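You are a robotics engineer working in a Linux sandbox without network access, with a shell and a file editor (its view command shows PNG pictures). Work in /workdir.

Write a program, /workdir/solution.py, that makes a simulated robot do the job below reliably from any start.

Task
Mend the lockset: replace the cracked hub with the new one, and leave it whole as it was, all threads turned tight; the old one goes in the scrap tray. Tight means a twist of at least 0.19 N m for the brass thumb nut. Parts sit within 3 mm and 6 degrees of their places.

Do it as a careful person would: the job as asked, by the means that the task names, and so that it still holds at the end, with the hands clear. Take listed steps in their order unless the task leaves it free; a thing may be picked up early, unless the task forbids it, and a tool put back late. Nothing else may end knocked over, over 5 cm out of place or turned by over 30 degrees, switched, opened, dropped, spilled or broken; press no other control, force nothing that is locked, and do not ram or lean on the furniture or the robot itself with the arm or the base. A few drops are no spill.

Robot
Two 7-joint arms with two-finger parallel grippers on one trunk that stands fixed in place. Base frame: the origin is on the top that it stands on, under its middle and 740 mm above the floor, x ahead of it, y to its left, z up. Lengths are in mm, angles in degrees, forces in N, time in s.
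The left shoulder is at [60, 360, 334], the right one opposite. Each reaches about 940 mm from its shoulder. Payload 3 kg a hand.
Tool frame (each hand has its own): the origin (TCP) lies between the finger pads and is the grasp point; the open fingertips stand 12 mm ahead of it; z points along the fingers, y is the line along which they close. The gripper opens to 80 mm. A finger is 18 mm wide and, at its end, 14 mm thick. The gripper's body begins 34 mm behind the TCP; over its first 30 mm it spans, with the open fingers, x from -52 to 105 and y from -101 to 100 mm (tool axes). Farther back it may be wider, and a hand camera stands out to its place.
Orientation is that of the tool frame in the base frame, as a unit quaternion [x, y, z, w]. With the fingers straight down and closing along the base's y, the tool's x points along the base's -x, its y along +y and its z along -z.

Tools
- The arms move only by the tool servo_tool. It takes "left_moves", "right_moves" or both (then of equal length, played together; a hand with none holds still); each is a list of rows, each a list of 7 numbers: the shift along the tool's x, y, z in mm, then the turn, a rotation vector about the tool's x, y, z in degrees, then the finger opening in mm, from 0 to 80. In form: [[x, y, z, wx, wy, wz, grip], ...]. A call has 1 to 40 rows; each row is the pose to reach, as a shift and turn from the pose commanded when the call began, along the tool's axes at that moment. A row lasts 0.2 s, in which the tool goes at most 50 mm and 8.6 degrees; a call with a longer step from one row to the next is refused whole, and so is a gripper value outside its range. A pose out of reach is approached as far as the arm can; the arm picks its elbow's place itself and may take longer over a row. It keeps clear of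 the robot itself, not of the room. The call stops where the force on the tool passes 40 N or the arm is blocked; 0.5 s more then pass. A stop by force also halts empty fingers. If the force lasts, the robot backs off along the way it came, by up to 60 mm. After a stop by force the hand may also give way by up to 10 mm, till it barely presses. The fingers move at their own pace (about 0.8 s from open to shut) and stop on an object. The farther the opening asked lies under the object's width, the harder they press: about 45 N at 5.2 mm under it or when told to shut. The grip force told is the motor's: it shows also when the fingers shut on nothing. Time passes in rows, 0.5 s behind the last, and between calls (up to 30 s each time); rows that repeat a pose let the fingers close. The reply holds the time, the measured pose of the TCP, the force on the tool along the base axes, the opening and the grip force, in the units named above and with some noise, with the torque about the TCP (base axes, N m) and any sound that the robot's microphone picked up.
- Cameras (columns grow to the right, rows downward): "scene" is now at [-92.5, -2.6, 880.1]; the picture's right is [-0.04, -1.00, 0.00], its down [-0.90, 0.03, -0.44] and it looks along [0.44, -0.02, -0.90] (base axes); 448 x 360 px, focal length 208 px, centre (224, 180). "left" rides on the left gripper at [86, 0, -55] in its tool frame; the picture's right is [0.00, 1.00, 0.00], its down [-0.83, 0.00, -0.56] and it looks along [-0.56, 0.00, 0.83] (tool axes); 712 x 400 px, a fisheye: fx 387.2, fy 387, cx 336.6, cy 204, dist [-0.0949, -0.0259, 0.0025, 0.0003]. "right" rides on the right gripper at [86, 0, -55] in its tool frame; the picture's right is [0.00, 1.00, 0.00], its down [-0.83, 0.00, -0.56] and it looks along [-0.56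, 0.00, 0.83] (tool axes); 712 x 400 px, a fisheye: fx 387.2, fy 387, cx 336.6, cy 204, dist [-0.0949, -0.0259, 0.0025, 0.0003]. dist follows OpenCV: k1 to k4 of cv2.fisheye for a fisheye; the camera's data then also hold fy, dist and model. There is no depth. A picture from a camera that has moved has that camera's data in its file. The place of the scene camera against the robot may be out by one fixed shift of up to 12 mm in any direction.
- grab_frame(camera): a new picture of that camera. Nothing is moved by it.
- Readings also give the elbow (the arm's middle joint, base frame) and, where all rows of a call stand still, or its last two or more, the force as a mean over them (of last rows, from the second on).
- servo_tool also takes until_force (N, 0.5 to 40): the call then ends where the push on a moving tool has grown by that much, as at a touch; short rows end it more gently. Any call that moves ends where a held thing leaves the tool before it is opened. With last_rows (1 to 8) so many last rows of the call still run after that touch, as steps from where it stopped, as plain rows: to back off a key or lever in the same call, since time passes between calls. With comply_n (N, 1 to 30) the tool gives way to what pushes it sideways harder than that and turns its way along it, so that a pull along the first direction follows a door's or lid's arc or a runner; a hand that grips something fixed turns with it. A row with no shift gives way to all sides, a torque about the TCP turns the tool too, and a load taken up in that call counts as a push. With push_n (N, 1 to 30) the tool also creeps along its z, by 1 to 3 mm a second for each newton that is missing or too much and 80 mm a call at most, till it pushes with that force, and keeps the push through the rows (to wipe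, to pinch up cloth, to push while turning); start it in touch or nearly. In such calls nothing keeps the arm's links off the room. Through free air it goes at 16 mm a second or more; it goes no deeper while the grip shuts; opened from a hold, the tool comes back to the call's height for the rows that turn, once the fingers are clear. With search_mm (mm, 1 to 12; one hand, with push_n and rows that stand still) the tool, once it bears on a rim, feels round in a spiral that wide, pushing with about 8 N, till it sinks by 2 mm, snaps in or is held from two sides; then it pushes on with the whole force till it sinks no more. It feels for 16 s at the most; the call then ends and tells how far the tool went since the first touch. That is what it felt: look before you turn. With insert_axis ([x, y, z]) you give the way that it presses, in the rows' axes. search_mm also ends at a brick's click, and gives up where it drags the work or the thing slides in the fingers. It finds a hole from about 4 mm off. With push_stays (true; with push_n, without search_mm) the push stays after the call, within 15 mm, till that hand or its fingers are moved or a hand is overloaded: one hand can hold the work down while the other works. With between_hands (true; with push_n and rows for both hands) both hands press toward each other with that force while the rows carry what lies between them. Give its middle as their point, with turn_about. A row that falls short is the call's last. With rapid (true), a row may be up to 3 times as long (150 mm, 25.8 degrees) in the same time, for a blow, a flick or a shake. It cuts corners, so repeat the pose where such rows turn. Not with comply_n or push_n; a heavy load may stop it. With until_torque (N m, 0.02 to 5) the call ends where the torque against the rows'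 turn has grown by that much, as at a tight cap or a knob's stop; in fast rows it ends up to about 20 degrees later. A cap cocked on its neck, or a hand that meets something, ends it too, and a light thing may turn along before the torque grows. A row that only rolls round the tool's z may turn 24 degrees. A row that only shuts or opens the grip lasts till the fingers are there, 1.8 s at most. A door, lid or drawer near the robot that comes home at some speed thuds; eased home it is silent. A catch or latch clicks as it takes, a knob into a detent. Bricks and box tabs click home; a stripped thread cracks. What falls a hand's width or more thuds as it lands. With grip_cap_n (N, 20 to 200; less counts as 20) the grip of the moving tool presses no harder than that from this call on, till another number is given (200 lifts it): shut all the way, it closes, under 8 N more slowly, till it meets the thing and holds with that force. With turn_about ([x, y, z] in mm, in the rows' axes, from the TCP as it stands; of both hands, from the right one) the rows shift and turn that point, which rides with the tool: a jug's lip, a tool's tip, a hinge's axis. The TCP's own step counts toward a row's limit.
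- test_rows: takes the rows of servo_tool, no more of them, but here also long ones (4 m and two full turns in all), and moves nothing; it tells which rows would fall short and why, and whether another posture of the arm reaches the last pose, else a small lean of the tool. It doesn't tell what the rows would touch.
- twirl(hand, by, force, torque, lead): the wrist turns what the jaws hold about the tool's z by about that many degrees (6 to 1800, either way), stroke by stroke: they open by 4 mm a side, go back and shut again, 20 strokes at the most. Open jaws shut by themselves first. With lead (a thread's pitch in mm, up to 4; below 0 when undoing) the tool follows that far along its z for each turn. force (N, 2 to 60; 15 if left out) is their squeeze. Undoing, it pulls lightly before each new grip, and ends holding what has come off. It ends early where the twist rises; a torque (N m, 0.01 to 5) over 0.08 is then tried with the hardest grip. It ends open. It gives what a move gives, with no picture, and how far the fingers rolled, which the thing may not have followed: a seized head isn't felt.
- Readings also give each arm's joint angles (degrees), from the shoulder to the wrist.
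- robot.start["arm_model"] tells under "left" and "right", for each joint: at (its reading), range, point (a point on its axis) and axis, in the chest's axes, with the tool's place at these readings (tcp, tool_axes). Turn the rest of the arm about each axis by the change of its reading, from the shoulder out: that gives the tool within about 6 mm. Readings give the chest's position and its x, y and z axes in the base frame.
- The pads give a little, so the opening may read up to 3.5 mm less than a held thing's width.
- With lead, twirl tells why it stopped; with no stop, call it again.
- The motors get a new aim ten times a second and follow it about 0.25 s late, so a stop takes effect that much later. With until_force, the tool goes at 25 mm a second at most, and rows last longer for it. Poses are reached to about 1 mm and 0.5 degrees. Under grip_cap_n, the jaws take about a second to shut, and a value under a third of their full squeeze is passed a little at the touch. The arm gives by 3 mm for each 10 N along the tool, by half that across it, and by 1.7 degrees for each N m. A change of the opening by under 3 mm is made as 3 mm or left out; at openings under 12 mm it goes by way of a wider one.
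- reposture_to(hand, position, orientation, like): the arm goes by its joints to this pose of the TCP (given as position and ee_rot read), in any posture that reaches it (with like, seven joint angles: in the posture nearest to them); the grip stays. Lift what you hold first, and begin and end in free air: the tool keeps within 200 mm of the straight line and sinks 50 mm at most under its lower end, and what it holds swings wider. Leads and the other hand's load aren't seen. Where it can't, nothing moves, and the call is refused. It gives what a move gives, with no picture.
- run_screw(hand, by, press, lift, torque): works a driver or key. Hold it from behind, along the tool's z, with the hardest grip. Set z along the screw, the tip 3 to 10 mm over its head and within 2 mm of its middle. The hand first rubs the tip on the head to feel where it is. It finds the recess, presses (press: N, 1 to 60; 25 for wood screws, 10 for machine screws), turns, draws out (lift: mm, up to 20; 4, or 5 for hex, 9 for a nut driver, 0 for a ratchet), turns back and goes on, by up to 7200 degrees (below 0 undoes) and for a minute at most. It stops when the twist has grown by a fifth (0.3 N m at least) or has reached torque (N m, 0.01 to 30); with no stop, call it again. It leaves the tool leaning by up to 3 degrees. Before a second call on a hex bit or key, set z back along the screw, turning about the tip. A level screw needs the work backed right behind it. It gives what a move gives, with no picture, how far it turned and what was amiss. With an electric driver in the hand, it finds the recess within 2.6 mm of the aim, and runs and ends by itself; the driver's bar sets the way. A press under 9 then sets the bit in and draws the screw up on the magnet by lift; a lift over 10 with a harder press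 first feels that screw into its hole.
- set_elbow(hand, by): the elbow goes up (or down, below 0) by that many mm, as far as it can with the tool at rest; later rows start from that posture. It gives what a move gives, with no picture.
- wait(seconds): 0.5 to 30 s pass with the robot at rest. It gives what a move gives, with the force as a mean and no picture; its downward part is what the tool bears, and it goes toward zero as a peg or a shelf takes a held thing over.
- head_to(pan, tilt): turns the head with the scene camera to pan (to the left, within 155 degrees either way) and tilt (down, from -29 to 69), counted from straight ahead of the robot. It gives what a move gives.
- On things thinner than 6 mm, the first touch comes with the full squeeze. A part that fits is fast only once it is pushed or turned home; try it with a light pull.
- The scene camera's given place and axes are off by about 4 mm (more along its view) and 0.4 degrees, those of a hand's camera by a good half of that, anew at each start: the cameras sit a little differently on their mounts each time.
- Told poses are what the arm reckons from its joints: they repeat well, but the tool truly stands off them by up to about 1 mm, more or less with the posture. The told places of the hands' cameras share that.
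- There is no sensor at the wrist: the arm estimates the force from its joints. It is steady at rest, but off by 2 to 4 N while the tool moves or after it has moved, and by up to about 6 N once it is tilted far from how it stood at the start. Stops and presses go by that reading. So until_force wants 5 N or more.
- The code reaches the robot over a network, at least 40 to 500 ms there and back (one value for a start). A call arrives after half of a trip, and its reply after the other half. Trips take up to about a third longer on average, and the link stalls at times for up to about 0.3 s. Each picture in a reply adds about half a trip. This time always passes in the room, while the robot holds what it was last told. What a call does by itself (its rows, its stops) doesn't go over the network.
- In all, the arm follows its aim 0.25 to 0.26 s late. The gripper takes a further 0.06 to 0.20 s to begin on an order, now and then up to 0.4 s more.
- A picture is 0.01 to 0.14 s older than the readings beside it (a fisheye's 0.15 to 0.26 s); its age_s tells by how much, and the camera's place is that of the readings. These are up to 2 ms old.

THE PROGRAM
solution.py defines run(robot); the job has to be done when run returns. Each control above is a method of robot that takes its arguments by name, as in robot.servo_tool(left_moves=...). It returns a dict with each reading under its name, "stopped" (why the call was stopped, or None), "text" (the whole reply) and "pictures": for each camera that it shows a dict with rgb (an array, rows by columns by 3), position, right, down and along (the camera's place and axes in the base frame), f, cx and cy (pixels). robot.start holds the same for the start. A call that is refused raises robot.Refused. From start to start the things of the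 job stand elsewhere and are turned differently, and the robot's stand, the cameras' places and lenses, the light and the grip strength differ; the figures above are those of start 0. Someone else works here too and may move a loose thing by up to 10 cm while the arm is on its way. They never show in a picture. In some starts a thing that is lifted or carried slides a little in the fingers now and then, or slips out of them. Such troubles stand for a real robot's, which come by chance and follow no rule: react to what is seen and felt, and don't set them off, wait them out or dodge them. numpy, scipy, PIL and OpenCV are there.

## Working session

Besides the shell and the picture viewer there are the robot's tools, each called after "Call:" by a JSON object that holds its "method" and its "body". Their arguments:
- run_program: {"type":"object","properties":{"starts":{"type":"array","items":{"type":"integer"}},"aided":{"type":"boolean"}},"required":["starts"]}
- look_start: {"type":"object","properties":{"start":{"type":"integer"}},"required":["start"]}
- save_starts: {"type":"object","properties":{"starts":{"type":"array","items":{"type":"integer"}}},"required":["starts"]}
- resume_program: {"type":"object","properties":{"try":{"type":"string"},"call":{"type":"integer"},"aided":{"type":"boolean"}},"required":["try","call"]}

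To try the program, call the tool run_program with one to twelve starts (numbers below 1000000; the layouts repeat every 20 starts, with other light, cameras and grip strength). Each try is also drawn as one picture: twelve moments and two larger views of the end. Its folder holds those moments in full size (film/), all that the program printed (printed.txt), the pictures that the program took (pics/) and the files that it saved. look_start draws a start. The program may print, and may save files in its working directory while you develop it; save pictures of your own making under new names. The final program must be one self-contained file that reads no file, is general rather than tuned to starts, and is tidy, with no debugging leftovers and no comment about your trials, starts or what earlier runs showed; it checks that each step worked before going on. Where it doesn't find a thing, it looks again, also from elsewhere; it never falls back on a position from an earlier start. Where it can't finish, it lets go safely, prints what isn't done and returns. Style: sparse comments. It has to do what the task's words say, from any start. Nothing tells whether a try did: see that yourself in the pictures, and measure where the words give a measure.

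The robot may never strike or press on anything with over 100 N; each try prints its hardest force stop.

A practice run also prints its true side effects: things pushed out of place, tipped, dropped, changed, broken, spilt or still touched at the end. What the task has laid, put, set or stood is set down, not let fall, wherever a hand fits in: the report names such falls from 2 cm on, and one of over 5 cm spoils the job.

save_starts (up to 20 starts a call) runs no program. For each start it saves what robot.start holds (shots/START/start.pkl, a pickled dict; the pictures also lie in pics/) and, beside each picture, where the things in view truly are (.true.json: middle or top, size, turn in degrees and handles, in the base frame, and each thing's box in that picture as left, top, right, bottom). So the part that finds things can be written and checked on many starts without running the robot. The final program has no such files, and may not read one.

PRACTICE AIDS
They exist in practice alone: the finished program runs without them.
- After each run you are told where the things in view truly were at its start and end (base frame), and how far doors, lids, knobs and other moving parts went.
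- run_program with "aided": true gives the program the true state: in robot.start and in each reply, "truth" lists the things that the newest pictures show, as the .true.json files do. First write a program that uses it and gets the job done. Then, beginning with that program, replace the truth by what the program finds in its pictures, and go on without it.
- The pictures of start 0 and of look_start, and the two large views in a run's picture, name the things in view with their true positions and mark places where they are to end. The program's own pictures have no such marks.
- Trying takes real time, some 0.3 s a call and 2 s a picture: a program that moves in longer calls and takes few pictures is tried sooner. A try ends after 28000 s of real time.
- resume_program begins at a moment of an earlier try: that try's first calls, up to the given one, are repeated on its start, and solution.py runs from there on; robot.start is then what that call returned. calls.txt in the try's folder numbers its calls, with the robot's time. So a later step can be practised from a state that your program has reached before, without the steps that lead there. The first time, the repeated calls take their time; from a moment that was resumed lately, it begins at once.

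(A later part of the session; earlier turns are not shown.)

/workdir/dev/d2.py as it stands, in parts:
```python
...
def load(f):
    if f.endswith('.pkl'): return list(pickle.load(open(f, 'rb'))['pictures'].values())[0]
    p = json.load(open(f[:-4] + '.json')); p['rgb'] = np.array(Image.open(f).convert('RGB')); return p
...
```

```bash
cd /workdir/src; cat c_hand.py d_look.py
```

```text
FLIP = np.array([-1.0, 1.0, -1.0])  # between the tool's axes and a pose's, whose z points up


def patch(xs, ys, z):
    return block(*(np.linspace(a, b, int((b - a) / 6) + 2) for a, b in (xs, ys)), (z,))


# The undersides of the gripper's body, its camera and the wrist, with a margin.
PALM = np.vstack([patch((-52, 52), (-101, 101), 32), patch((-106, -52), (-30, 30), 47),
                  *(turned([(r, z)]) for r, z in ((55, 70), (60, 100), (65, 130), (70, 160), (80, 200)))])


class Hand:
    def __init__(self, robot, bench, side, home, height):
        model = robot.start['arm_model'][side]
        self.robot, self.bench, self.side, self.home, self.height = robot, bench, side, home, height
        self.shoulder, self.limits = model['point'][0][:2], model['range'][6]
        self.sense = -np.sign(np.dot(model['axis'][6], model['tool_axes'][2]))
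        self.mount, self.calibrated, self.opening = np.zeros(6), False, 80.0
        self.load = self.hold = self.span = None
        self.read(robot.start)

    def read(self, reply):
        axes = Rotation.from_quat(reply[self.side + '_ee_rot']).as_matrix() * FLIP
        self.pose = pose_of(reply[self.side + '_position'], axes)
        self.wrist = reply[self.side + '_joint angles'][6]
        self.width = reply[self.side + '_gripper_width']
        if self.load and self.width < self.span - 4:
            part, self.load = self.load, None
            part.pose, part.place = compose(self.pose, self.hold), 'astray'
            raise Failed(f'the {part.name} slipped out of the fingers')
        return reply['stopped']

    def moves(self, rows):
        return {self.side + '_moves': [[float(v) for v in (*row, self.opening)] for row in rows]}

    def play(self, rows, **options):
        return self.read(self.robot.servo_tool(**self.moves(rows), **options))

    def look(self):
        return View(self.robot.grab_frame(camera=self.side)['pictures'][self.side], self.mount)

    def grip(self, opening):
        self.opening = opening
        self.play([np.zeros(6)])

    def take(self, part, hold):
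        self.load, self.hold, self.span, part.place = part, hold, self.width, 'hand'

    def release(self, place):
        part, self.load = self.load, None
        part.pose, part.place = compose(self.pose, self.hold), place
        self.grip(min(max(part.gap, self.width + 9), 80))

    def reaches(self, point, margin=0):
        return 290 + margin < apart(point, self.shoulder) < 745 - margin

    def within_reach(self, p):
        distance = apart(p, self.shoulder)
        return p + pose(*(p[:2] - self.shoulder) * (np.clip(distance, 300, 740) / distance - 1))

    def shape(self, opening):
        """Points on the hand's underside, in its own frame."""
        finger = np.vstack([patch((-9, 9), (opening / 2, opening / 2 + 14), -12),
                            patch((-9, 9), (opening / 2 + 14, opening / 2 + 20), 8)])
        return np.vstack([finger, finger * [1, -1, 1], PALM])

    def floor(self, poses):
        """The least height at which the hand and its load pass over the work at these poses."""
        points, relief = self.shape(self.width), self.bench.relief()
        points = np.vstack([points, carried(self.load.solid.cloud, self.hold) if self.load else self.shape(self.opening)])
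        return max(self.height, *(p[2] - relief.clearance(carried(points, p)) + 11 for p in poses))

    def step_to(self, goal):
        """The way to a pose, by the turn that the wrist has room for."""
        step = goal - self.pose
        swing = wrap(bearing(*self.shoulder, goal) - bearing(*self.shoulder, self.pose))
        turns = wrap(step[3]) + np.array([0, -360, 360])
        step[3] = turns[np.argmin(np.abs(self.wrist + self.sense * (turns - swing) - np.mean(self.limits)))]
        return step

    def row(self, p):
        way = compose(inverse(self.pose), p)
        return np.r_[way[:3] * FLIP, Rotation.from_matrix(axes_of(way)).as_rotvec(degrees=True) * FLIP]

    def can_go(self, goal):
        step = self.step_to(np.r_[goal[:2], self.floor([goal]), goal[3:]])
        rows = [self.row(self.pose + step * k / 8) for k in range(1, 9)] + [self.row(goal)]
        return 'every row is in reach' in self.robot.test_rows(**self.moves(rows))['text']

    def move(self, goal, rest=0):
        """Go straight to a pose. Rows count from the measured pose, so a repeat corrects what is left."""
        step = self.step_to(goal)
        turn = np.linalg.norm(step[3:]) + 0.4 * tilt(step)
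        if turn + tilt(step) > 170:
            self.move(self.pose + step / 2)
            return self.move(goal, rest)
        n = int(max(np.linalg.norm(step[:3]) / (25 if self.load else 45), turn / 8)) + 1
        stopped = self.play([self.row(self.pose + step * min(k / n, 1)) for k in range(1, n + rest + 1)])
        miss = self.row(goal)
        if stopped or np.linalg.norm(miss[:3]) > 6 or np.linalg.norm(miss[3:]) > 3:
            raise Failed(f'the {self.side} hand fell short of its goal')

    def down(self):
        return -axes_of(self.pose)[2] * FLIP

    def glide(self, z, force, creep=0):
        """Go slowly up or down to a height, slower still over the last mm, and tell whether a touch ended it."""
        way = self.pose[2] - z
        creep = np.clip(creep, 0, max(way, 0))
        n = min(int(abs(way - creep) / 5) + 1, 30)
        depths = np.r_[np.linspace(0, way - creep, n + 1)[1:], np.linspace(way - creep, way, int(creep / 1.7) + 1)[1:]]
        return bool(self.play([np.r_[self.down() * depth, 0, 0, 0] for depth in depths], until_force=force))

    def rise(self, z):
        if self.pose[2] < z - 3:
            n = int((z - self.pose[2]) / 25) + 1
            if self.play([self.row(self.pose + pose(z=(z - self.pose[2]) * k / n)) for k in range(1, n + 1)]):
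                raise Failed(f'the {self.side} hand is caught')

    def travel(self, goal, rest=0):
        """Go to a pose, or as near above it as clears the work."""
        step = self.step_to(goal)
        floor = self.floor([self.pose + step * k / 24 for k in range(25)])
        end = np.r_[goal[:2], max(goal[2], self.floor([goal])), goal[3:]]
        self.rise(floor)
        if end[2] < floor - 3:
            self.move(np.r_[goal[:2], floor, goal[3:]])
        self.move(end, rest)

    def settle(self, goal):
        """Come down to just above a pose, lined up with it as closely as the arm allows."""
        if self.pose[2] > goal[2] + 12:
            self.move(goal + pose(z=7))
        for above in (5, 4, 3):
            self.move(goal + pose(z=above))
            if apart(self.pose, goal) < 0.3:
                break

    def push(self, **options):
        self.play([np.zeros(6)] * 6, push_n=12, insert_axis=self.down().tolist(), **options)

    def room(self, direction):
        """How far the hand can still turn anticlockwise (1) or clockwise (-1)."""
        return abs(self.limits[int(direction * self.sense > 0)] - self.wrist) - 14

    def roll(self, by, opening, lead=0.0, **options):
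        n = int(abs(by) / 23.5) + 1
        first = int(opening == self.opening)
        self.opening = opening
        return self.play([np.array([0, 0, -lead / 360, 0, 0, -1]) * by * k / n for k in range(first, n + 1)], **options)

    def twirl(self, **options):
        return self.read(self.robot.twirl(hand=self.side, force=30, **options)) or ''

    def unload(self):
        if self.load:
            self.glide(0, 9)
            self.release('astray')

    def park(self):
        self.travel(pose(self.shoulder[0] + 420, self.shoulder[1] * 1.4, 335, self.home / 3))


class Lookout:
    """Finds and measures things with the hands' cameras."""

    def __init__(self, robot):
        self.robot, self.bench, self.active = robot, Bench(), None
        self.left, self.right = Hand(robot, self.bench, 'left', 0, 135), Hand(robot, self.bench, 'right', 90, 85)

    def other(self, hand):
        return self.right if hand is self.left else self.left

    def usual(self, thing):
        return self.left if thing in (self.bench.knob, self.bench.stand) else self.right

    def use(self, hand):
        if hand is not self.active:
            self.other(hand).park()
            self.active = hand
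        if not hand.calibrated:
            self.calibrate(hand)
        return hand

    def hand_at(self, point, thing, margin=0):
        hand = self.usual(thing)
        return self.use(hand if hand.reaches(point, margin) else self.other(hand))

    def facing(self, hand, thing):
        """The yaw at which a hand best works on a thing."""
        return self.bench.lock.pose[3] + (thing.over[3] or hand.home)

    def over(self, hand, thing, p):
        """The hand's pose for gripping a thing that stands at p, or for a close look at it."""
        goal, best = compose(p, thing.over), self.facing(hand, thing)
        return pose(*goal[:3], best + wrap(goal[3] - best, min(thing.symmetry, 180)))

    def look(self, hand, viewpoint):
        hand.travel(hand.within_reach(viewpoint), rest=2)
        return hand.look()

    def find_lock(self):
        self.right.park()
        hand = self.active = self.left
        scene = View(self.robot.grab_frame(camera='scene')['pictures']['scene'])
        guesses = candidates(scene, whole_lock_outline, pose(400), 400, np.arange(0, 360, 10), 4.0, 1)
        for guess in guesses + [pose(350, y) for y in (100, 300, -100)]:
            view = self.look(hand, pose(*guess[:2], 300))
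            found, share = matches(view, whole_lock_outline, guess, 130, np.arange(0, 360, 5), (5, 5, 5, 3, 0, 0))[0]
            note('lock', guess, found, share)
            if share > 0.45:
                self.bench.shift(upright(found, 0))
                return self.calibrate(hand)
        raise Failed('the lock is not to be seen')

    def calibrate(self, hand):
        """Work out how the hand's camera really sits, from several views of the closed lock."""
        lock, height = self.bench.lock.pose, max(hand.height + 15, 125)
        corners, views, marks = slab(50, 75, 43, 43, np.zeros(3), 2), [], []
        for ahead, aside, up, turn in ((0, 0, 70, 0), (0, -55, 0, 0), (0, 55, 0, 0), (-10, 0, 0, -60), (-10, 0, 0, 90)):
            view = self.look(hand, compose(pose(*lock[:2], height + up, hand.home + turn), pose(ahead, aside)))
            found, share = matches(view, closed_lock_outline, lock, 25, (-4, 0, 4), (5, 5, 5, 3, 0.5, 0.5))[0]
            note('calib', found, share)
            if share > 0.35:
                views.append(view)
                marks.append(view.pixels(placed(corners, found)[:, :3]))
        if len(views) < 4:
            raise Failed(f'the {hand.side} camera does not show the lock clearly')

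        def model(p, view):
            view.remount(p[6:])
            return seen_from(closed_lock_outline, p[:6], view.eye)

        def misfit(p):
            for view in views:
                view.remount(p[6:])
            points = placed(corners, p[:6])[:, :3]
            return np.r_[np.ravel([view.pixels(points) - uv for view, uv in zip(views, marks)]), 10 * p[[2, 4, 5]]]

        rough = least_squares(misfit, np.r_[lock, hand.mount], loss='soft_l1').x
        rough[2] = 0
        fitted, share = solve(views, model, rough, (3, 3, 0, 1, 0.1, 0.1, 3, 3, 3, 0.5, 0.5, 0.5))
        note('mount', rough, fitted, share)
        if share < 0.45:
            raise Failed(f'the views of the {hand.side} camera do not agree')
        self.bench.shift(upright(fitted))
        hand.mount, hand.calibrated = fitted[6:], True

    def measure(self, hand, thing, guess, span=12, least=0.35):
        """A thing's pose from close above it, if it stands about where it is thought to."""
        turns = [0, 45, -45]
        for _ in range(5):
            view = self.look(hand, self.over(hand, thing, guess) + pose(yaw=turns[0]))
            found, share = thing.fits(view, guess, span, 10)[0]
            note('measure', thing.name, found, found - guess, share)
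            if share > (least if apart(found, guess) < 3 else max(least, 0.5)):
                if apart(found, guess) < 5 and abs(found[3] - guess[3]) < 6:
                    return found
                guess = found
            elif turns.pop(0) < 0:
                break
        return None

    def overviews(self, thing, last):
        """Views with the points they look at: where the thing was, then all over the board from two sides."""
        board = sorted((self.bench.beside_lock(0, y) for y in (-250, 0, 250)), key=lambda p: apart(p, last))
        for point, turn in [(last, 0), (last, -70)] + [(point, turn) for turn in (0, 70) for point in board]:
            hand = self.hand_at(point, thing, -60)
            yield self.look(hand, compose(pose(*point[:2], 240, hand.home + turn), pose(-70))), point

    def find(self, hand, thing, guess):
        """The pose of something that stays upright."""
        found = self.measure(self.use(hand), thing, guess)
        if found is not None:
            return found
        for view, point in self.overviews(thing, guess):
            found, share = thing.fits(view, pose(*point[:2], *guess[2:4]), 170, 30)[0]
            found = self.measure(self.use(hand), thing, found) if share > 0.45 else None
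            if found is not None:
                return found
        raise Lost(f'the {thing.name} is not to be seen')

    def check_lock(self, hand):
        bench = self.bench
        bench.lock.outline = covered_lock_outline if bench.cover.place == 'lock' else open_lock_outline
        bench.shift(self.find(hand, bench.lock, bench.lock.pose))

    def find_tray(self):
        tray = self.bench.tray
        for view, point in self.overviews(tray, self.bench.beside_lock(0, -250) if tray.pose is None else tray.pose):
            found = tray_in(view, point, 260)
            note('tray', found)
            if found is not None:
                tray.pose = found
                return
        raise Lost('the scrap tray is not to be seen')

    def locate(self, hand, part):
        found = self.measure(hand, part, part.pose)
        if found is None:
            if part.place == 'lock':
                self.check_lock(hand)
            part.place = 'astray'
            raise Failed(f'the {part.name} is not where it was')
        part.pose = found

    def seat_for(self, hand, part):
        """Where the part has to go, measured on what it goes onto."""
        bench = self.bench
        if part in (bench.new_hub, bench.lever, bench.cover):
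            self.check_lock(hand)
            return bench.seat(part)
        seat = bench.seat(part)
        peg, z = (Thing('stud', stud_outline), 43) if part in bench.nuts else (Thing('hub', hub_top, 90), 16)
        found = self.measure(hand, peg, upright(seat, z), 6, 0.55)
        if found is None:
            self.check_lock(hand)
            raise Failed(f'the {peg.name} is not to be seen')
        return upright(found, seat[2] + (THREAD if part in bench.nuts else 0))

    def confirm(self, hand, part):
        found = self.measure(hand, part, part.pose, 5, 0.4)
        if found is None or apart(found, part.pose) > 2.2 or abs(found[3] - part.pose[3]) > 4:
            part.place = 'astray'
            raise Failed(f'the {part.name} does not sit as it should')
        part.pose = found

    def gauge(self, hand, nut):
        """Measure how high a nut stands, from two sides."""
        views = [self.look(hand, self.over(hand, nut, nut.pose) + pose(yaw=turn)) for turn in (-50, 50)]
        starts = [upright(nut.pose, nut.seat[2] + z) for z in (0, 2, 4)]
        found, share = max((refine(views, nut.outline, p, (2, 2, 3, 0, 0, 0)) for p in starts), key=lambda fit: fit[1])
        note('gauge', found, share)
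        if share < 0.4:
            nut.place = 'astray'
            raise Failed('the nut is not on its stud')
        nut.pose = found

    def check_hold(self, hand):
        """Measure how the part lies in the fingers, and tell whether it has stayed as it was gripped."""
        part, held, view = hand.load, hand.hold, hand.look().seen_in(hand.pose)
        outline = held_knob_outline if part is self.bench.knob else part.outline
        yaw = 1.5 if part.period else 0
        stayed, share = refine([view], outline, held, (1, 0.5, 0, yaw, 0, 0))
        slips = [pose(x, 0, z) + leaning(lean) for x in (-10, -5, 0, 5, 10) for z in (-6, 0) for lean in (-10, 0, 10)]
        slid, best = max((refine([view], outline, compose(slip, held), (3, 0.5, 2, yaw, 0, 3)) for slip in slips),
                         key=lambda fit: fit[1])
        note('hold', part.name, stayed - held, share, slid - held, best)
        if best > share + 0.1 and np.linalg.norm((slid - held)[:3]) > 3:
            hand.hold = slid
            return False
        hand.hold = stayed
        return abs(stayed[0] - held[0]) < 1.8

    def seek(self, part):
        """Search for a part, however it lies."""
        wrong = []
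        for view, point in self.overviews(part, part.middle(part.pose)):
            for guess in self.sightings(part, view, point, wrong)[:3]:
                if self.inspect(part, guess):
                    return
                wrong.append(guess)
        raise Lost(f'the {part.name} is not to be seen')

    def may_lie(self, part, p, relief):
        """Whether a part at p neither floats nor is buried in something else."""
        points = carried(part.solid.cloud, p)
        return relief.clearance(points) < 16 and relief.clearance(np.r_[part.middle(p)[:2], points[:, 2].max()]) > 1

    def sightings(self, part, view, point, wrong):
        """Where a view from afar may show the part, on the board or on the lock; the likeliest first."""
        areas = (pose(*point[:2], BOARD_TOP), 170), (upright(self.bench.lock.pose, 43), 90)
        fits = [(compose(p, rest), share) for rest, outline, turns in part.lies() for centre, span in areas
                for p, share in matches(view, outline, centre, span, turns, (4, 4, 0, 6, 0, 0))]
        relief, guesses = self.bench.relief(part), []
        for p, share in sorted(fits, key=lambda fit: -fit[1]):
            new = all(apart(part.middle(p), part.middle(other)) > 15 for other in guesses + wrong)
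            if share > 0.4 and new and self.may_lie(part, p, relief):
                note('sighting', part.name, p, share)
                guesses.append(p)
        return guesses

    def inspect(self, part, guess):
        """Look closely from three sides, and tell whether the part is there."""
        part.pose, middle = guess, part.middle(guess)
        hand = self.hand_at(middle, part)
        hand.opening = 80
        views = [self.look(hand, pose(*middle[:2], middle[2] + 60, hand.home + turn)) for turn in (0, -55, 55)]
        relief, slack, fits = self.bench.relief(part), (4, 4, 4, 6, 4, 4), []
        for rest, outline, turns in part.lies():
            starts = [p for z in range(0, 60, 6) for p in candidates(views[0], outline, pose(*middle[:2], z), 35, turns, 1.0, 2)]
            rough = sorted((refine(views, outline, p, slack, FAR) for p in starts), key=lambda fit: -fit[1])
            for p, share in (refine(views, outline, p, slack) for p, _ in rough[:3]):
                p = compose(p, rest)
                gap = relief.clearance(part.foot(p))
                note('  lie', p, share, gap)
                if share > 0.5 and self.may_lie(part, p, relief):
                    fits.append((p, share - 0.03 * min(abs(gap), 4)))
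        if fits:
            part.pose = max(fits, key=lambda fit: fit[1])[0]
            note('inspect', part.name, part.pose, part.middle(part.pose))
        return bool(fits)
```

```bash
cd /workdir/src; cat e_job.py
```

```text
class Job(Lookout):
    def __init__(self, robot):
        super().__init__(robot)
        self.tried = []

    def steps(self):
        bench = self.bench
        outer = bench.rose, *bench.nuts, bench.cover, bench.lever
        return [('find the lock', self.find_lock),
                ('take the knob off', self.strip, bench.knob),
                ('find the new hub and the tray', self.survey),
                *((f'take the {part.name} off', self.strip, part) for part in outer),
                ('scrap the cracked hub', self.scrap),
                *((f'fit the {part.name}', self.fit, part) for part in (bench.new_hub, bench.lever, bench.cover)),
                *(step for nut in bench.nuts for step in (('put a nut on', self.fit, nut), ('tighten it', self.tighten, nut))),
                *((f'fit the {part.name}', self.fit, part) for part in (bench.rose, bench.knob))]

    # Picking up

    def close_on(self, hand, part, goal, width, gap):
        """Shut the fingers on a part, and return how it lies in them."""
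        hand.opening = gap
        hand.travel(goal)
        for above in (20, 17):
            hand.move(goal + pose(z=above))
        if not hand.glide(goal[2], 10) or hand.pose[2] < goal[2] + 2:
            hand.grip(0)
        if abs(hand.width - width) > 2.5:
            part.place = 'astray'
            raise Failed(f'the fingers did not get at the {part.name}')
        x, _, z = carried(goal[:3], inverse(hand.pose))
        return compose(pose(x, 0, z), compose(inverse(goal), part.pose))

    def grasp(self, hand, part):
        hand.opening = part.gap
        self.locate(hand, part)
        goal = self.over(hand, part, part.pose)
        if part.symmetry < 360:
            part.pose = pose(*part.pose[:3], goal[3] - part.over[3])
        return self.close_on(hand, part, goal, part.width, part.gap)

    def draw_out(self, hand):
        part, z = hand.load, hand.pose[2]
        if hand.glide(z + part.depth + 3, 20):
            hand.glide(z, 10)
            hand.release('astray')
            raise Failed(f'the {part.name} does not come free')

    def pick(self, hand, part):
        hold = self.grasp(hand, part)
        if part in self.bench.nuts and part.place == 'lock':
            self.unscrew(hand, part)
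            hold = inverse(part.over)
        hand.take(part, hold)
        self.draw_out(hand)

    def unscrew(self, hand, nut):
        left = 360 * (nut.seat[2] + THREAD - 0.6 - nut.pose[2]) / PITCH
        while left > 0:
            stroke = hand.room(1)
            hand.roll(stroke, 0, PITCH)
            hand.roll(-hand.room(-1), nut.gap)
            left -= stroke
        hand.twirl(by=-900, lead=-PITCH)
        hand.opening = 0
        if abs(hand.width - nut.width) > 2.5:
            nut.place = 'astray'
            raise Failed('the nut has not come off its stud')

    def ways_to_grip(self, hand, part):
        """Grips on a part that lies anyhow; first those that need the least lean to stand it up again."""
        around, own = self.bench.relief(part), Relief(self.bench.lock.pose, [part])
        ways, pivot = [], pose(z=6)
        for grip, width, gap in part.grips:
            for lean in range(-165, 166, 15):
                goal = compose(compose(part.pose, grip - pivot), compose(leaning(lean), pivot))
                lift = max(part.foot(part.pose)[2] + 1.5 - carried(hand.shape(gap), goal)[:, 2].min(), 0)
                goal[2] += lift
                room = min(around.clearance(carried(hand.shape(gap), goal)), own.clearance(carried(PALM, goal)))
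                if tilt(goal) < 50 and lift < 6 and room > -3:
                    cost = abs(lean) - 12 * (lean > 0) + abs(wrap(goal[3] - self.facing(hand, part))) / 20
                    ways.append((cost + 20 * (room < 0) + 20 * (width != part.width), goal, width, gap))
        return [way[1:] for way in sorted(ways, key=lambda way: way[0])]

    def fetch(self, hand, part):
        for goal, width, gap in self.ways_to_grip(hand, part):
            if all(np.abs(wrap(goal - other)).max() > 5 for other in self.tried) and hand.can_go(goal):
                note('fetch', goal, width)
                self.tried.append(goal)
                hand.take(part, self.close_on(hand, part, goal, width, gap))
                self.tried.clear()
                self.draw_out(hand)
                return True
        return False

    # Setting down

    def placing(self, hand, target):
        """The upright hand's pose that brings its load to the target."""
        yaw, best = compose(target, inverse(hand.hold))[3], self.facing(hand, hand.load)
        turn = best + wrap(yaw - best, hand.load.symmetry) - yaw
        return upright(compose(target + pose(yaw=turn), inverse(hand.hold)))

    def lower_onto(self, hand, goal):
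        """Lower the load until it touches, and tell whether that was at the goal's height."""
        hand.travel(goal)
        touched = hand.glide(goal[2] - 7, 9, creep=12)
        note('touch', hand.pose - goal)
        return touched and hand.pose[2] < goal[2] + 9

    def ways_down(self, hand, blocked):
        """Hand poses that set the load down, with its place then. Where the hand can't lean far enough to stand it
        upright, it is left to rock upright, or laid on its side to be gripped afresh."""
        bench, part = self.bench, hand.load
        spots = bench.free_spots(part, (hand, self.usual(part)), blocked)
        if part.spot is not None and not blocked:
            spots.insert(0, part.spot)
        options = [(lean, spot, 'board') for lean in (0, 8, 16, 24, 90, 98, 106) for spot in spots]
        if part is bench.knob:
            options = [(lean, spot, 'board') for lean in (67, 80, 95, 50) for spot in spots]
            if not blocked:
                options.insert(0, (0, bench.stand.pose[:3] + [0, 0, 4], 'stand'))
        up = axes_of(hand.hold)[:, 2]
        askew, relief = np.degrees(np.arctan2(up[0], up[2])), bench.relief()
        for lean, spot, place in options:
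            for turn in (0, 30, -30, 60, -60, 90, -90, 120, 150, 180):
                goal = compose(pose(yaw=self.facing(hand, part) + turn), leaning(np.copysign(lean, askew) - askew))
                goal += pose(*spot - part.foot(compose(goal, hand.hold)))
                points = [hand.shape(part.gap)] + [carried(part.solid.cloud, hand.hold)] * (place == 'board')
                fits = tilt(goal) < 60 and hand.reaches(spot) and relief.clearance(carried(np.vstack(points), goal)) > -3
                if fits and (tilt(goal) < 10 or hand.can_go(goal)):
                    yield goal, place if lean == 0 else 'astray'

    def put_aside(self, hand):
        part, blocked = hand.load, []
        for _ in range(5):
            goal, place = next(self.ways_down(hand, blocked), (None, None))
            note('down', goal, place)
            if goal is None:
                break
            if place == 'stand' and tilt(goal) < 20:
                hand.travel(goal, rest=2)
                if not self.check_hold(hand):
                    continue
            down = self.lower_onto(hand, goal)
            if place == 'stand' and not down:
                hand.push(search_mm=7)
                down = hand.pose[2] < goal[2] + 9
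            if down:
                hand.release(place)
                if place != 'astray':
                    part.pose = upright(part.pose, BOARD_TOP + 4 * (place == 'stand'))
                return
            blocked.append(part.foot(compose(goal, hand.hold)))
        raise Failed(f'there is no place to put the {part.name} down')

    def press_in(self, hand, goal, feels):
        """Lower the load into its seat, feeling for the way in where it catches."""
        hand.settle(goal + pose(z=hand.load.depth))
        hand.glide(goal[2] - 6, 11)
        for options in feels:
            note('insert', hand.load.name, hand.pose - goal)
            if hand.pose[2] > goal[2] + 1.5:
                hand.push(**options)
        return hand.pose[2] < goal[2] + 1.5

    def insert(self, hand, seat):
        goal = self.placing(hand, seat)
        if self.press_in(hand, goal, ({}, {'search_mm': 2.5}, {'search_mm': 4})):
            return True
        # A knob that has fallen may stand with its square spindle at any turn.
        turns = sorted(range(-42, 43, 7), key=abs)[1:] if hand.load is self.bench.knob else ()
        return any(self.press_in(hand, goal + pose(yaw=turn), ({},)) for turn in turns)

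    # The steps

    def survey(self):
        bench = self.bench
        self.find_tray()
        if bench.new_hub.pose is None:
            bench.new_hub.pose, bench.new_hub.place = bench.beside_lock(0, -170), 'astray'
            self.recover()
        for part in (bench.cover, bench.lever, bench.rose, *bench.nuts):
            part.spot = next(iter(bench.free_spots(part, (self.right,))), None)

    def strip(self, part):
        bench, hand = self.bench, self.use(self.usual(part))
        if part.place == 'lock':
            if part is bench.knob:
                guess = bench.beside_lock(100, 300) if bench.stand.pose is None else bench.stand.pose
                bench.stand.pose = self.find(hand, bench.stand, guess)
            self.pick(hand, part)
            self.put_aside(hand)

    def scrap(self):
        bench, hub = self.bench, self.bench.old_hub
        self.find_tray()
        if hub.place != 'tray':
            hand = self.use(self.right)
            self.pick(hand, hub)
            if not self.lower_onto(hand, self.placing(hand, pose(*bench.tray.pose[:3], bench.lock.pose[3]))):
                raise Failed('the cracked hub does not reach the floor of the tray')
            hand.release('tray')
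            self.locate(hand, hub)
            self.find_tray()
        if not bench.in_tray(hub):
            hub.place = 'astray'
            raise Failed('the cracked hub is not in the tray')

    def fit(self, part):
        self.strip(part)
        hand = self.use(self.usual(part))
        seat = self.seat_for(hand, part)
        self.pick(hand, part)
        # The hub goes in turned a little, so that its arm clears the latch.
        askew = pose(yaw=-5 if part is self.bench.new_hub else 0)
        hand.travel(self.placing(hand, upright(seat + askew, 75)), rest=2)
        if not self.check_hold(hand):
            raise Failed(f'the {part.name} has slid in the fingers')
        if not self.insert(hand, seat + askew):
            self.draw_out(hand)
            raise Failed(f'the {part.name} does not go in')
        if askew[3]:
            hand.roll(-askew[3], 0)
        hand.release('lock')
        part.pose = seat
        self.confirm(hand, part)

    def tighten(self, nut):
        if nut.place != 'lock':
            self.fit(nut)
        hand = self.use(self.right)
        self.grasp(hand, nut)
        left = 360 * ((nut.pose[2] - nut.seat[2]) / PITCH - 1)
        while left > 30:
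            stroke = min(hand.room(-1), left)
            if hand.roll(-stroke, 0, PITCH, until_torque=0.35):
                break
            hand.roll(min(hand.room(1), left - stroke + 150), nut.gap)
            left -= stroke
        tight = any('torque asked' in hand.twirl(by=900, torque=0.28, lead=PITCH) for _ in range(3))
        hand.grip(nut.gap)
        self.gauge(hand, nut)
        if not tight or nut.pose[2] > nut.seat[2] + 1.5:
            raise Failed('the nut is not down tight')

    # When something has gone wrong

    def retrieve(self, part):
        """Find a part that has gone astray, and see to it that it stands where it can be picked up."""
        self.seek(part)
        bench, hand, usual = self.bench, self.active, self.usual(part)
        p, seat, level = part.pose, bench.seat(part), tilt(part.pose) < 6
        fingers = carried(usual.shape(part.gap), self.over(usual, part, upright(p, BOARD_TOP)))
        if level and apart(p, seat) < 4 and p[2] < seat[2] + part.depth:
            part.pose, part.place = upright(p, max(p[2], seat[2])), 'lock'
        elif level and part is bench.knob and apart(p, bench.stand.pose) < 8:
            part.pose, part.place = upright(p, BOARD_TOP + 4), 'stand'
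        elif level and abs(p[2] - BOARD_TOP) < 3 and usual.reaches(p) and bench.relief(part).clearance(fingers) > 0:
            part.pose, part.place = upright(p, BOARD_TOP), 'board'
        elif self.fetch(hand, part):
            self.put_aside(hand)
        elif part is bench.old_hub and bench.in_tray(part):
            part.place = 'tray'
        else:
            raise Failed(f'the {part.name} lies where the fingers do not get at it')

    def let_go(self, hand):
        if hand.load:
            self.put_aside(hand)
        elif hand.opening == 0:
            hand.grip(min(hand.width + 10, 80))

    def recover(self):
        """Get the hands empty and every part to a known place."""
        for hand in (self.left, self.right):
            self.let_go(hand)
        for part in self.bench.parts:
            for _ in range(5):
                if part.place == 'astray':
                    self.retrieve(part)
            if part.place == 'astray':
                raise Failed(f'the {part.name} does not stay upright')

    def carry_out(self, step, *parts):
        for tries_left in range(7, -1, -1):
            try:
                self.recover()
                return step(*parts)
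            except (Failed, self.robot.Refused) as trouble:
                if not tries_left or isinstance(trouble, Lost):
                    raise
                print(f'Trying again: {trouble}.')

    def withdraw(self):
        for hand in (self.left, self.right):
            for action in (self.let_go, Hand.unload, Hand.park):
                try:
                    action(hand)
                except (Failed, self.robot.Refused) as trouble:
                    print(f'While withdrawing: {trouble}.')


def run(robot):
    job = Job(robot)
    steps = job.steps()
    try:
        while steps:
            job.carry_out(*steps[0][1:])
            steps.pop(0)
        print('The lock is mended.')
    except (Failed, robot.Refused) as trouble:
        print(f'Stopped: {trouble}. Not done: {", ".join(step[0] for step in steps)}.')
    finally:
        job.withdraw()
```

```bash
cd /workdir/src; cat z_dev.py x_drop.py x_cfg.py; cat ../dev/lg.sh; cat ../dev/off.py; cat ../dev/o1.py; cat ../dev/d2.py; ls ../runs | tail -8; ls ../dev
```

```text
import pickle, time
np.set_printoptions(precision=2, suppress=True, linewidth=200)
def note(*a):
    print('  *', *[round(float(x), 2) if isinstance(x, (float, np.floating)) else x for x in a])
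NAMES = ('hub', 'nut', 'lever', 'cover', 'rose', 'knob', 'scrap')
class Logged:
    def __init__(s, robot, calls=0):
        s.robot, s.start, s.Refused, s.calls = robot, robot.start, robot.Refused, calls
    def __getattr__(s, name):
        def call(**kw):
            r = getattr(s.robot, name)(**kw); s.calls += 1
            if name == 'grab_frame':
                print(f'[{s.calls}] PIC', kw['camera'], '; '.join(f"{t['name'].split()[-1]} {[int(v) for v in t['centre']]} {t['yaw']:.0f} {t.get('tilt')}" for t in r.get('truth', []) if 'centre' in t and any(n in t['name'] for n in NAMES)))
                return r
            if name == 'test_rows':
                print(f'[{s.calls}] TEST', r['text'][:140].replace('\n', ' '))
                return r
            side = kw.get('hand') or ('left' if 'left_moves' in kw else 'right')
            rows = kw.get(side + '_moves')
            p = pose_of(r[side + '_position'], Rotation.from_quat(r[side + '_ee_rot']).as_matrix() * FLIP)
            extra = {k: v for k, v in kw.items() if not k.endswith('moves') and k not in ('hand', 'insert_axis')}
            sounds = {k: v for k, v in r.items() if 'sound' in k and v} or [l for l in r['text'].split('\n') if 'sound' in l or 'heard' in l]
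            print(f"[{s.calls}] {r['time_s']:.0f}s {side[0]} {name[:5]}", len(rows) if rows else '', extra or '', p.round(1), 'j7', round(r[side + '_joint angles'][6]), 'F', r[side + '_force'], 'w', r[side + '_gripper_width'], r[side + '_grip_force'], (r['stopped'] or '')[:150].replace('the commanded pose', '|').split('|')[0], sounds or '')
            return r
        return call
def everything(job):
    b = job.bench
    return (b.lock, b.stand, b.tray, *b.parts, job.left, job.right)
def state(job):
    keep = lambda o: {k: v for k, v in vars(o).items() if k in ('pose', 'place', 'spot', 'mount', 'opening', 'calibrated')}
    return dict(things=[keep(o) for o in everything(job)], active=job.active and job.active.side, calls=job.robot.calls)
def restore(job, s):
    for o, d in zip(everything(job), s['things']):
        if isinstance(o, Hand): d = {k: v for k, v in d.items() if k != 'pose'}
        vars(o).update(d)
    job.robot.calls, job.active = s['calls'], s['active'] and getattr(job, s['active'])
_carry = Job.carry_out
def _logged(job, step, *parts):
    job.k = getattr(job, 'k', -1) + 1
    if job.k < FIRST or job.k > LAST: return
    print('=== STEP', job.k, step.__name__, [p.name for p in parts], 'after call', job.robot.calls)
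    pickle.dump(state(job), open(f'state{job.k}.pkl', 'wb'))
    _carry(job, step, *parts)
Job.carry_out = _logged
_inspect = Lookout.inspect
def _kept(job, part, guess):
    pickle.dump(dict(state(job), part=job.bench.parts.index(part), guess=guess), open(f'inspect{job.robot.calls}.pkl', 'wb'))
    t = time.process_time(); ok = _inspect(job, part, guess); note('inspect took', time.process_time() - t, ok)
    return ok
Lookout.inspect = _kept
_init = Job.__init__
def _restored(job, robot):
    _init(job, robot)
    if STATE: restore(job, pickle.loads(STATE))
Job.__init__ = _restored
_run = run
def run(robot):
    _run(Logged(robot))
FIRST, LAST, STATE = 0, 99, None

RNG = None
DROPPED = {}
_travel = Hand.travel
def _dropping(hand, goal, rest=0):
    global RNG
    if RNG is None: RNG = np.random.default_rng(int(np.asarray(hand.robot.start['pictures']['scene']['rgb']).sum()) + SALT)
    part = hand.load
    if part is not None and tilt(hand.hold) < 10 and apart(goal, hand.pose) > 30:
        key = (id(part), 'fit' if apart(goal, hand.bench.lock.pose) < 80 else 'strip')
        if key not in DROPPED:
            DROPPED[key] = RNG.random() < CHANCE.get((part.name, key[1]), 0)
            if DROPPED[key]:
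                there = hand.pose + hand.step_to(goal) * RNG.uniform(0, 1)
                lean = RNG.uniform(-1, 1) * LEAN.get(part.name, 0)
                there = compose(upright(there, 0), leaning(lean))
                _travel(hand, there)
                print('!!! DROPPING', part.name, hand.pose, lean)
                hand.load = None
                hand.grip(min(hand.width + 14, 80))
                hand.load = part
                hand.grip(0)
    _travel(hand, goal, rest)
Hand.travel = _dropping
SALT = 1
CHANCE = {('knob', 'strip'): 1, ('rose', 'strip'): 0.6, ('nut', 'strip'): 1}
LEAN = {'nut': 65, 'rose': 40}
LAST = 4
#!/bin/bash
# lg.sh run : condensed log
grep -v "  lie \|servo\|PIC\|calib\|twirl\|TEST\|inspect took" /workdir/runs/$1/printed.txt | cut -c1-${2:-150}
import sys, pickle, json, glob, time, re
from PIL import Image
src=''.join(open(f'/workdir/src/{f}.py').read() for f in 'a_vision b_parts c_bench c_hand d_look e_job'.split())
exec(open('/workdir/dev/d2.py').read())
exec(compile(src,'sol','exec'))
def note(*a): print('  *', *[round(float(x), 2) if isinstance(x, (float, np.floating)) else x for x in a])
class Fake:
    class Refused(Exception): pass
    start = pickle.load(open('/workdir/shots/0/start.pkl','rb'))
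def everything(job):
    b = job.bench
    return (b.lock, b.stand, b.tray, *b.parts, job.left, job.right)
def restored(f):
    job=Job(Fake()); s=pickle.load(open(f,'rb'))
    for o, d in zip(everything(job), s['things']): vars(o).update(d)
    job.active = s['active'] and getattr(job, s['active'])
    return job, s
exec(open('/workdir/dev/off.py').read())
job=Job(Fake()); b=job.bench; b.shift(pose(325,170)); b.stand.pose=b.beside_lock(100,300); b.tray.pose=pose(405,-145,16,90)
b.new_hub.pose=pose(225,23,12,30)
Hand.can_go=lambda s,g: True
for part in (b.cover,b.lever,b.rose,*b.nuts):
    t=time.time(); part.spot=next(iter(b.free_spots(part,(job.right,))),None); print(part.name, part.spot, round(time.time()-t,2))
for part in b.parts:
    hand=job.usual(part)
    for rest,outline,turns in part.lies():
        old=part.pose,part.place
        part.pose=compose(pose(300,-20 if hand is job.right else 330,12,40),rest); part.place='astray'
        if part is b.knob: part.pose[0]-=40
        t=time.time(); ways=job.ways_to_grip(hand,part); t1=time.time()-t
        if not ways: print(part.name,rest[3:],'NO GRIP'); part.pose,part.place=old; continue
        goal=ways[0][0]; hand.width=ways[0][1]; hand.take(part,compose(inverse(goal),part.pose))
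        t=time.time(); g,place=next(job.ways_down(hand,[]),(None,None))
        print(part.name,rest[3:],len(ways),goal,round(t1,1),'->',g,place,None if g is None else round(tilt(compose(g,hand.hold))),round(time.time()-t,1))
        hand.load=None; part.pose,part.place=old
import sys, pickle, json, glob, time
from PIL import Image
exec(open('/workdir/src/a_vision.py').read()); exec(open('/workdir/src/b_parts.py').read())
np.set_printoptions(precision=2, suppress=True, linewidth=200)
R='/workdir/runs/'
def load(f):
    if f.endswith('.pkl'): return list(pickle.load(open(f, 'rb'))['pictures'].values())[0]
    p = json.load(open(f[:-4] + '.json')); p['rgb'] = np.array(Image.open(f).convert('RGB')); return p
def overlay(v, shape, size=(400,330), pad=12, gam=0.7):
    uv = v.pixels(shape[:, :3]); uv = uv[v.sees(uv)]
    if not len(uv): return np.zeros((size[1], size[0], 3), np.uint8)
    lo = np.maximum(uv.min(0) - pad, 0).astype(int); hi = np.minimum(uv.max(0) + pad, v.image.shape[1::-1]).astype(int)
    im = (255 * (np.asarray(v.picture['rgb'])[lo[1]:hi[1], lo[0]:hi[0]] / 255.) ** gam).astype(np.uint8)
    zoom = min(size[0] / im.shape[1], size[1] / im.shape[0])
    im = cv2.resize(im, None, fx=zoom, fy=zoom, interpolation=cv2.INTER_CUBIC)
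    for p in ((uv - lo + .5) * zoom - .5): cv2.circle(im, tuple(np.round(p * 4).astype(int)), 4, (0, 255, 0), -1, cv2.LINE_AA, 2)
    if 'dist' in v.picture: im = np.ascontiguousarray(im[::-1, ::-1])
    o = np.zeros((size[1], size[0], 3), np.uint8); im = im[:size[1], :size[0]]; o[:im.shape[0], :im.shape[1]] = im
    return o
def sheet(ims, cols, f='/workdir/v/a.png'):
    ims = list(ims); ims += [np.zeros_like(ims[0])] * (-len(ims) % cols)
    Image.fromarray(np.vstack([np.hstack(ims[k:k + cols]) for k in range(0, len(ims), cols)])).save(f)
def truth(i):
    return {x['name']:x for x in json.load(open(glob.glob(f'/workdir/shots/{i}/pics/*scene*.true.json')[0]))['things']}
011_start9
012_start4
013_start0
014_start0
015_start10
015_start11
015_start12
015_start13
base.py
cam.py
d2.py
dbg.py
lg.sh
mr0.npy
o1.py
off.py
p1.py
p2.py
s1.py
t1.py
t2.py
t3.py
t4.py
u1.py
u2.py
u3.py
u4.py
vis.py
w1.py
w2.py
```

```bash
cd /workdir; grep -n "DROPPING\|slipped\|fetch\|Stopped\|Trying" runs/015_start13/printed.txt | cut -c1-160; n=$(grep -n "fetch" runs/015_start13/printed.txt | head -1 | cut -d: -f1); sed -n "$((n-3)),$((n+28))p" runs/015_start13/printed.txt | grep -v "PIC" | cut -c1-200
```

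```text
39:!!! DROPPING knob [370.5  291.5  134.8    0.    -0.11  -0.34] 0.0
42:Trying again: the knob slipped out of the fingers.
134:Trying again: the right hand fell short of its goal.
165:!!! DROPPING nut [430.3   98.9   85.    90.97  -6.24  -0.13] 6.193895892480013
168:Trying again: the nut slipped out of the fingers.
199:  * fetch [430.2   60.18  28.25  63.19  28.04 -13.69] 23.9
221:Trying again: the nut slipped out of the fingers.
249:  * fetch [430.52  70.38  28.23  64.06  28.47 -12.78] 23.9
270:Trying again: the nut slipped out of the fingers.
299:  * fetch [403.61  66.11  27.41  90.01  16.53  -0.46] 23.9
308:Trying again: there is no place to put the nut down.
311:Trying again: there is no place to put the nut down.
314:Trying again: there is no place to put the nut down.
317:Stopped: there is no place to put the nut down. Not done: take the nut off, take the nut off, take the cover off, take the lever off, scrap the cracked hub,
  * inspect nut [ 431.54   62.79   25.87  -19.51 -176.95   25.2 ] [431.56  62.94  18.87]
  * inspect took 7.09 True
[118] TEST every row is in reach
  * fetch [430.2   60.18  28.25  63.19  28.04 -13.69] 23.9
[119] 242s r servo 13  [429.9  59.5  85.2  63.4  28.2 -13.6] j7 -2 F [-0.2, 0.0, -1.0] w 33.2 0.0  
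[120] 242s r servo 1  [431.   60.3  47.9  63.   28.  -13.7] j7 -4 F [0.3, -2.5, 0.0] w 33.2 0.0  
[121] 243s r servo 1  [429.4  60.   45.1  63.   28.  -13.7] j7 -4 F [0.0, -1.5, -0.5] w 33.2 0.1  
[122] 244s r servo 4 {'until_force': 10} [430.3  60.1  28.4  63.   28.  -13.7] j7 -5 F [0.7, -0.6, 0.4] w 33.2 0.2  
[123] 246s r servo 1  [430.3  60.1  28.3  63.   28.  -13.7] j7 -5 F [0.8, -0.5, 0.3] w 23.6 38.3  
[124] 246s r servo 2 {'until_force': 20} [429.9  59.8  38.8  63.   28.  -13.7] j7 -5 F [0.2, -0.3, -1.9] w 23.6 38.1  
[125] TEST right hand would fall short: row 7, 8, 9 (row 7: the arm would meet the robot's body; short by 27.0 mm and 11.0 degrees; no clear posture re
[126] TEST right hand would fall short: row 7, 8, 9 (row 7: the arm would meet the robot's body; short by 19.0 mm and 8.0 degrees; no clear posture rea
[127] TEST right hand would fall short: row 6, 7, 8, 9 (row 6: the arm would meet the other arm; short by 10.0 mm and 2.0 degrees; no clear posture rea
[128] TEST right hand would fall short: row 6, 7, 8, 9 (row 6: the arm would meet the other arm; short by 19.0 mm and 5.0 degrees; no clear posture rea
[129] TEST right hand would fall short: row 7, 8, 9 (row 7: the arm would meet the robot's body; short by 4.0 mm and 1.0 degrees; no clear posture reac
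[130] TEST right hand would fall short: row 6, 7, 8, 9 (row 6: the arm would meet the other arm; short by 31.0 mm and 11.0 degrees; no clear posture re
[131] TEST right hand would fall short: row 7, 8, 9 (row 7: the arm would meet the robot's body; short by 35.0 mm and 14.0 degrees; no clear posture re
[132] TEST right hand would fall short: row 7, 8, 9 (row 7: the arm would meet the robot's body; short by 9.0 mm and 4.0 degrees; no clear posture reac
[133] TEST right hand would fall short: row 8, 9 (row 8: the arm would meet the robot's body; short by 40.0 mm and 22.0 degrees; no clear posture reach
[134] TEST right hand would fall short: row 5, 6, 7, 8, 9 (row 5: joint 6 at its end (1 is at the shoulder); short by 3.0 mm and 11.0 degrees; another 
[135] TEST every row is in reach
  * down [413.81  17.88  30.87 -90.07  44.    -0.06] astray
[136] 249s r servo 2  [430.   60.2  84.2  63.1  28.  -13.7] j7 -2 F [-1.3, -1.9, 0.6] w 23.6 37.5  
[137] 252s r servo 14  [421.5  38.8  84.9 166.8  36.1  -6.7] j7 -67 F [-1.3, -2.1, -0.1] w 23.6 37.8  
[138] 254s r servo 14  [ 416.9   29.    85.1 -138.7   40.3   -3.3] j7 -126 F [-1.6, -4.0, 1.2] w 0.0 26.3 stopped in row 8 (right hand): the held thing left the tool;  
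Trying again: the nut slipped out of the fingers.
[139] 256s r servo 1  [ 416.9   29.    85.  -138.8   40.2   -3.3] j7 -125 F [-1.7, -4.1, 1.1] w 10.0 0.1  
[140] 256s r servo 2  [ 417.    28.3  121.7 -139.    40.2   -3.5] j7 -113 F [-1.6, -0.3, -2.2] w 10.0 0.1  
[141] 260s r servo 10  [418.1  -2.5 180.9 155.7  20.   -1.6] j7 -88 F [0.0, -1.1, 0.7] w 10.0 0.1  
[142] 262s r servo 12  [418.6 -33.6 239.4  89.9  -0.   -0.3] j7 -34 F [0.8, -0.2, 0.6] w 10.0 0.1  
  * sighting nut [432.26  70.75  12.     0.    -0.     0.  ] 0.85
```

```bash
cd /workdir; python - <<'E'
import pickle
s=pickle.load(open('shots/0/start.pkl','rb'))
print(s['arm_model']['right']['range'], s['arm_model']['right']['at']); print(s['arm_model']['left']['range'], s['arm_model']['left']['at'])
E
sed -n 126,136p runs/015_start13/printed.txt | grep -v PIC| cut -c1-220; sed -n 299,317p runs/015_start13/printed.txt | cut -c1-200; for r in 10 11 12; do echo == $r; grep "DROPPING\|slipped\|fetch\|Stopped\|Trying\|inspect [a-z]* \[\|down" runs/015_start$r/printed.txt | cut -c1-130; done
```

```text
[[-164.0, 164.0], [-99.0, 99.0], [-164.0, 164.0], [6.0, 174.0], [-164.0, 164.0], [-33.0, 179.0], [-209.0, 119.0]] [14.26, 15.85, 6.06, 91.41, -1.75, 72.84, 20.65]
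[[-164.0, 164.0], [-99.0, 99.0], [-164.0, 164.0], [6.0, 174.0], [-164.0, 164.0], [-33.0, 179.0], [-209.0, 119.0]] [-3.42, -4.29, 0.6, 123.27, 0.11, 61.01, -2.88]
[72] 128s r servo 3  [326.7  42.8  84.7  90.1   0.2   0.3] j7 -13 F [-0.4, -1.4, -0.9] w 44.8 38.4  
[73] 129s r servo 4  [362.  108.9  85.4  90.2  -0.   -0. ] j7 -12 F [-0.6, -0.5, 1.6] w 44.8 38.0  
  * measure nut [373.25 118.72  43.    -0.07   0.     0.  ] [11.37  9.45  0.    0.    0.    0.  ] 0.29
[75] 132s r servo 8  [361.9 109.4  85.  134.6  -0.1  -0.3] j7 -51 F [-2.2, 0.8, 1.7] w 44.8 38.3  
  * measure nut [362.18 109.14  43.    -0.07   0.     0.  ] [ 0.29 -0.13  0.    0.    0.    0.  ] 0.2
[77] 134s r servo 14  [361.6 109.8  84.9  56.2   0.2   0.3] j7 17 F [-0.7, -0.9, 0.9] w 33.2 0.1 stopped in row 11 (right hand): the held thing left the tool;  
Trying again: the right hand fell short of its goal.
[78] 136s r servo 7  [361.5 109.4  84.7  89.8  -0.1   0.1] j7 -12 F [-0.5, -0.2, 1.4] w 33.2 0.1  
  * fetch [403.61  66.11  27.41  90.01  16.53  -0.46] 23.9
[181] 321s r servo 9  [403.6  66.7  85.2  90.   16.6  -0.5] j7 -93 F [-1.0, -0.2, 1.3] w 32.8 0.1  
[182] 322s r servo 1  [403.7  66.4  47.6  90.2  16.6  -0.5] j7 -100 F [-0.8, -1.4, 2.1] w 32.8 0.1  
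[183] 323s r servo 1  [403.8  65.5  44.2  90.2  16.5  -0.4] j7 -100 F [-0.9, -1.2, 1.4] w 32.8 0.0  
[184] 324s r servo 4 {'until_force': 10} [403.1  65.5  27.3  90.2  16.5  -0.4] j7 -103 F [-0.6, -1.0, 0.7] w 32.8 0.1  
[185] 325s r servo 1  [403.1  65.4  27.1  90.2  16.5  -0.4] j7 -103 F [-0.7, -1.2, 0.7] w 23.6 37.7  
[186] 326s r servo 3 {'until_force': 20} [403.   65.1  36.9  90.2  16.5  -0.4] j7 -102 F [-0.7, -0.9, -2.6] w 23.6 37.6  
[187] TEST right hand would fall short: row 4, 7, 8, 9 (row 4: the arm would meet the robot's body; short by 19.0 mm and 7.0 degrees; no clear posture 
  * down None None
Trying again: there is no place to put the nut down.
[188] TEST right hand would fall short: row 4, 7, 8, 9 (row 4: the arm would meet the robot's body; short by 19.0 mm and 7.0 degrees; no clear posture 
  * down None None
Trying again: there is no place to put the nut down.
[189] TEST right hand would fall short: row 4, 7, 8, 9 (row 4: the arm would meet the robot's body; short by 19.0 mm and 7.0 degrees; no clear posture 
  * down None None
Trying again: there is no place to put the nut down.
[190] TEST right hand would fall short: row 4, 7, 8, 9 (row 4: the arm would meet the robot's body; short by 19.0 mm and 7.0 degrees; no clear posture 
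  * down None None
Stopped: there is no place to put the nut down. Not done: take the nut off, take the nut off, take the cover off, take the lever off, scrap the cracked hub, fit the new hub, fit the lever, fit the cov
== 10
  * down [423.67 369.72  84.2    0.     0.     0.  ] stand
!!! DROPPING knob [418.4  353.6  134.8   -0.23  -0.23  -0.11] -0.0
Trying again: the knob slipped out of the fingers.
Stopped: the knob is not to be seen. Not done: take the knob off, find the new hub and the tray, take the rose off, take the nut o
== 11
  * down [475.39 471.33  84.7    0.01   0.     0.  ] stand
!!! DROPPING knob [452.3  394.8  134.1    0.23  -0.23  -0.12] 0.0
Trying again: the knob slipped out of the fingers.
  * inspect knob [451.78 403.01  13.35   2.23  69.     0.37] [451.99 365.11  27.9 ]
  * fetch [452.01 340.89  40.41 -88.37  39.01  -0.83] 53
  * down [471.69 471.33  83.29   0.01   0.   -30.  ] stand
  * down [373.62  41.22  26.4   89.69   0.     0.  ] board
Trying again: the fingers did not get at the nut.
  * inspect nut [410.45 108.32  43.15   0.01   0.71   0.04] [410.45 108.24  50.15]
  * down [370.96 289.18  26.5   89.69   0.     0.  ] board
!!! DROPPING nut [410.   112.5   84.9  -84.08   5.31   0.92] 5.284241575907914
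Trying again: the nut slipped out of the fingers.
  * inspect nut [ 338.85  229.65   60.85   40.62 -166.26  -65.66] [338.79 229.79  53.85]
  * fetch [338.95 226.72  63.23  92.37  31.13   1.71] 23.9
  * down [ 291.81  285.45   30.46 -150.31   21.79  -38.22] astray
Trying again: the nut slipped out of the fingers.
  * inspect nut [340.24 244.91  51.12   0.01   3.03  -0.21] [340.21 244.54  58.11]
  * fetch [340.19 247.19  67.11  89.95 -26.97  -0.19] 23.9
  * down [369.36 292.    28.03 119.69 -26.06 -14.86] board
  * down [298.99 292.81  28.03  89.69 -30.     0.16] board
  * down [286.88  51.26  28.03 149.69 -15.14 -25.9 ] board
  * down [464.48  50.29  28.03  29.69 -14.86  26.06] board
Trying again: the nut slipped out of the fingers.
Stopped: the nut is not to be seen. Not done: take the nut off, take the nut off, take the cover off, take the lever off, scrap th
== 12
  * down [475.75 418.76  84.2   -0.12   0.     0.  ] stand
!!! DROPPING knob [437.4  290.7  134.8    0.23  -0.11   0.11] -0.0
Trying again: the knob slipped out of the fingers.
  * inspect knob [ 436.21  284.8    14.96 -179.57  -69.12    0.11] [436.27 322.73  29.43]
  * fetch [436.34 345.65  42.71 -89.8  -24.12   0.41] 53
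  * down [478.58 418.75  82.61  -0.12   0.09  45.  ] stand
  * down [375.17 248.53  26.5   89.98   0.     0.  ] board
!!! DROPPING rose [375.6  182.7   85.6   89.92 -13.4   -0.23] 13.201692468173176
Trying again: the rose slipped out of the fingers.
  * inspect rose [375.93 180.17  43.07   0.42  -1.08  -0.04] [375.92 180.3   49.52]
  * fetch [374.4  183.01  59.44 120.56 -26.93 -15.27] 45.2
Trying again: the fingers did not get at the rose.
  * inspect rose [376.1  180.13  42.96   0.07  -1.02   0.09] [376.11 180.24  49.41]
  * fetch [373.99 184.01  60.09 120.31 -39.9  -22.57] 45.2
Trying again: the fingers did not get at the rose.
  * inspect rose [375.98 180.32  42.7   -0.8   -0.84   0.13] [376.   180.41  49.15]
Trying again: the rose lies where the fingers do not get at it.
  * inspect rose [375.95 180.42  42.83  -0.01  -0.65   0.13] [375.97 180.49  49.28]
Trying again: the rose lies where the fingers do not get at it.
  * inspect rose [376.14 180.33  42.81  -0.23  -0.95   0.25] [376.17 180.43  49.26]
Trying again: the rose lies where the fingers do not get at it.
  * inspect rose [375.86 180.3   43.01  -3.06  -0.7   -0.23] [375.83 180.38  49.46]
Trying again: the rose lies where the fingers do not get at it.
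  * inspect rose [375.94 180.32  43.05  -1.27  -0.74  -0.49] [375.88 180.4   49.5 ]
Stopped: the rose lies where the fingers do not get at it. Not done: take the rose off, take the nut off, take the nut off, take t
```

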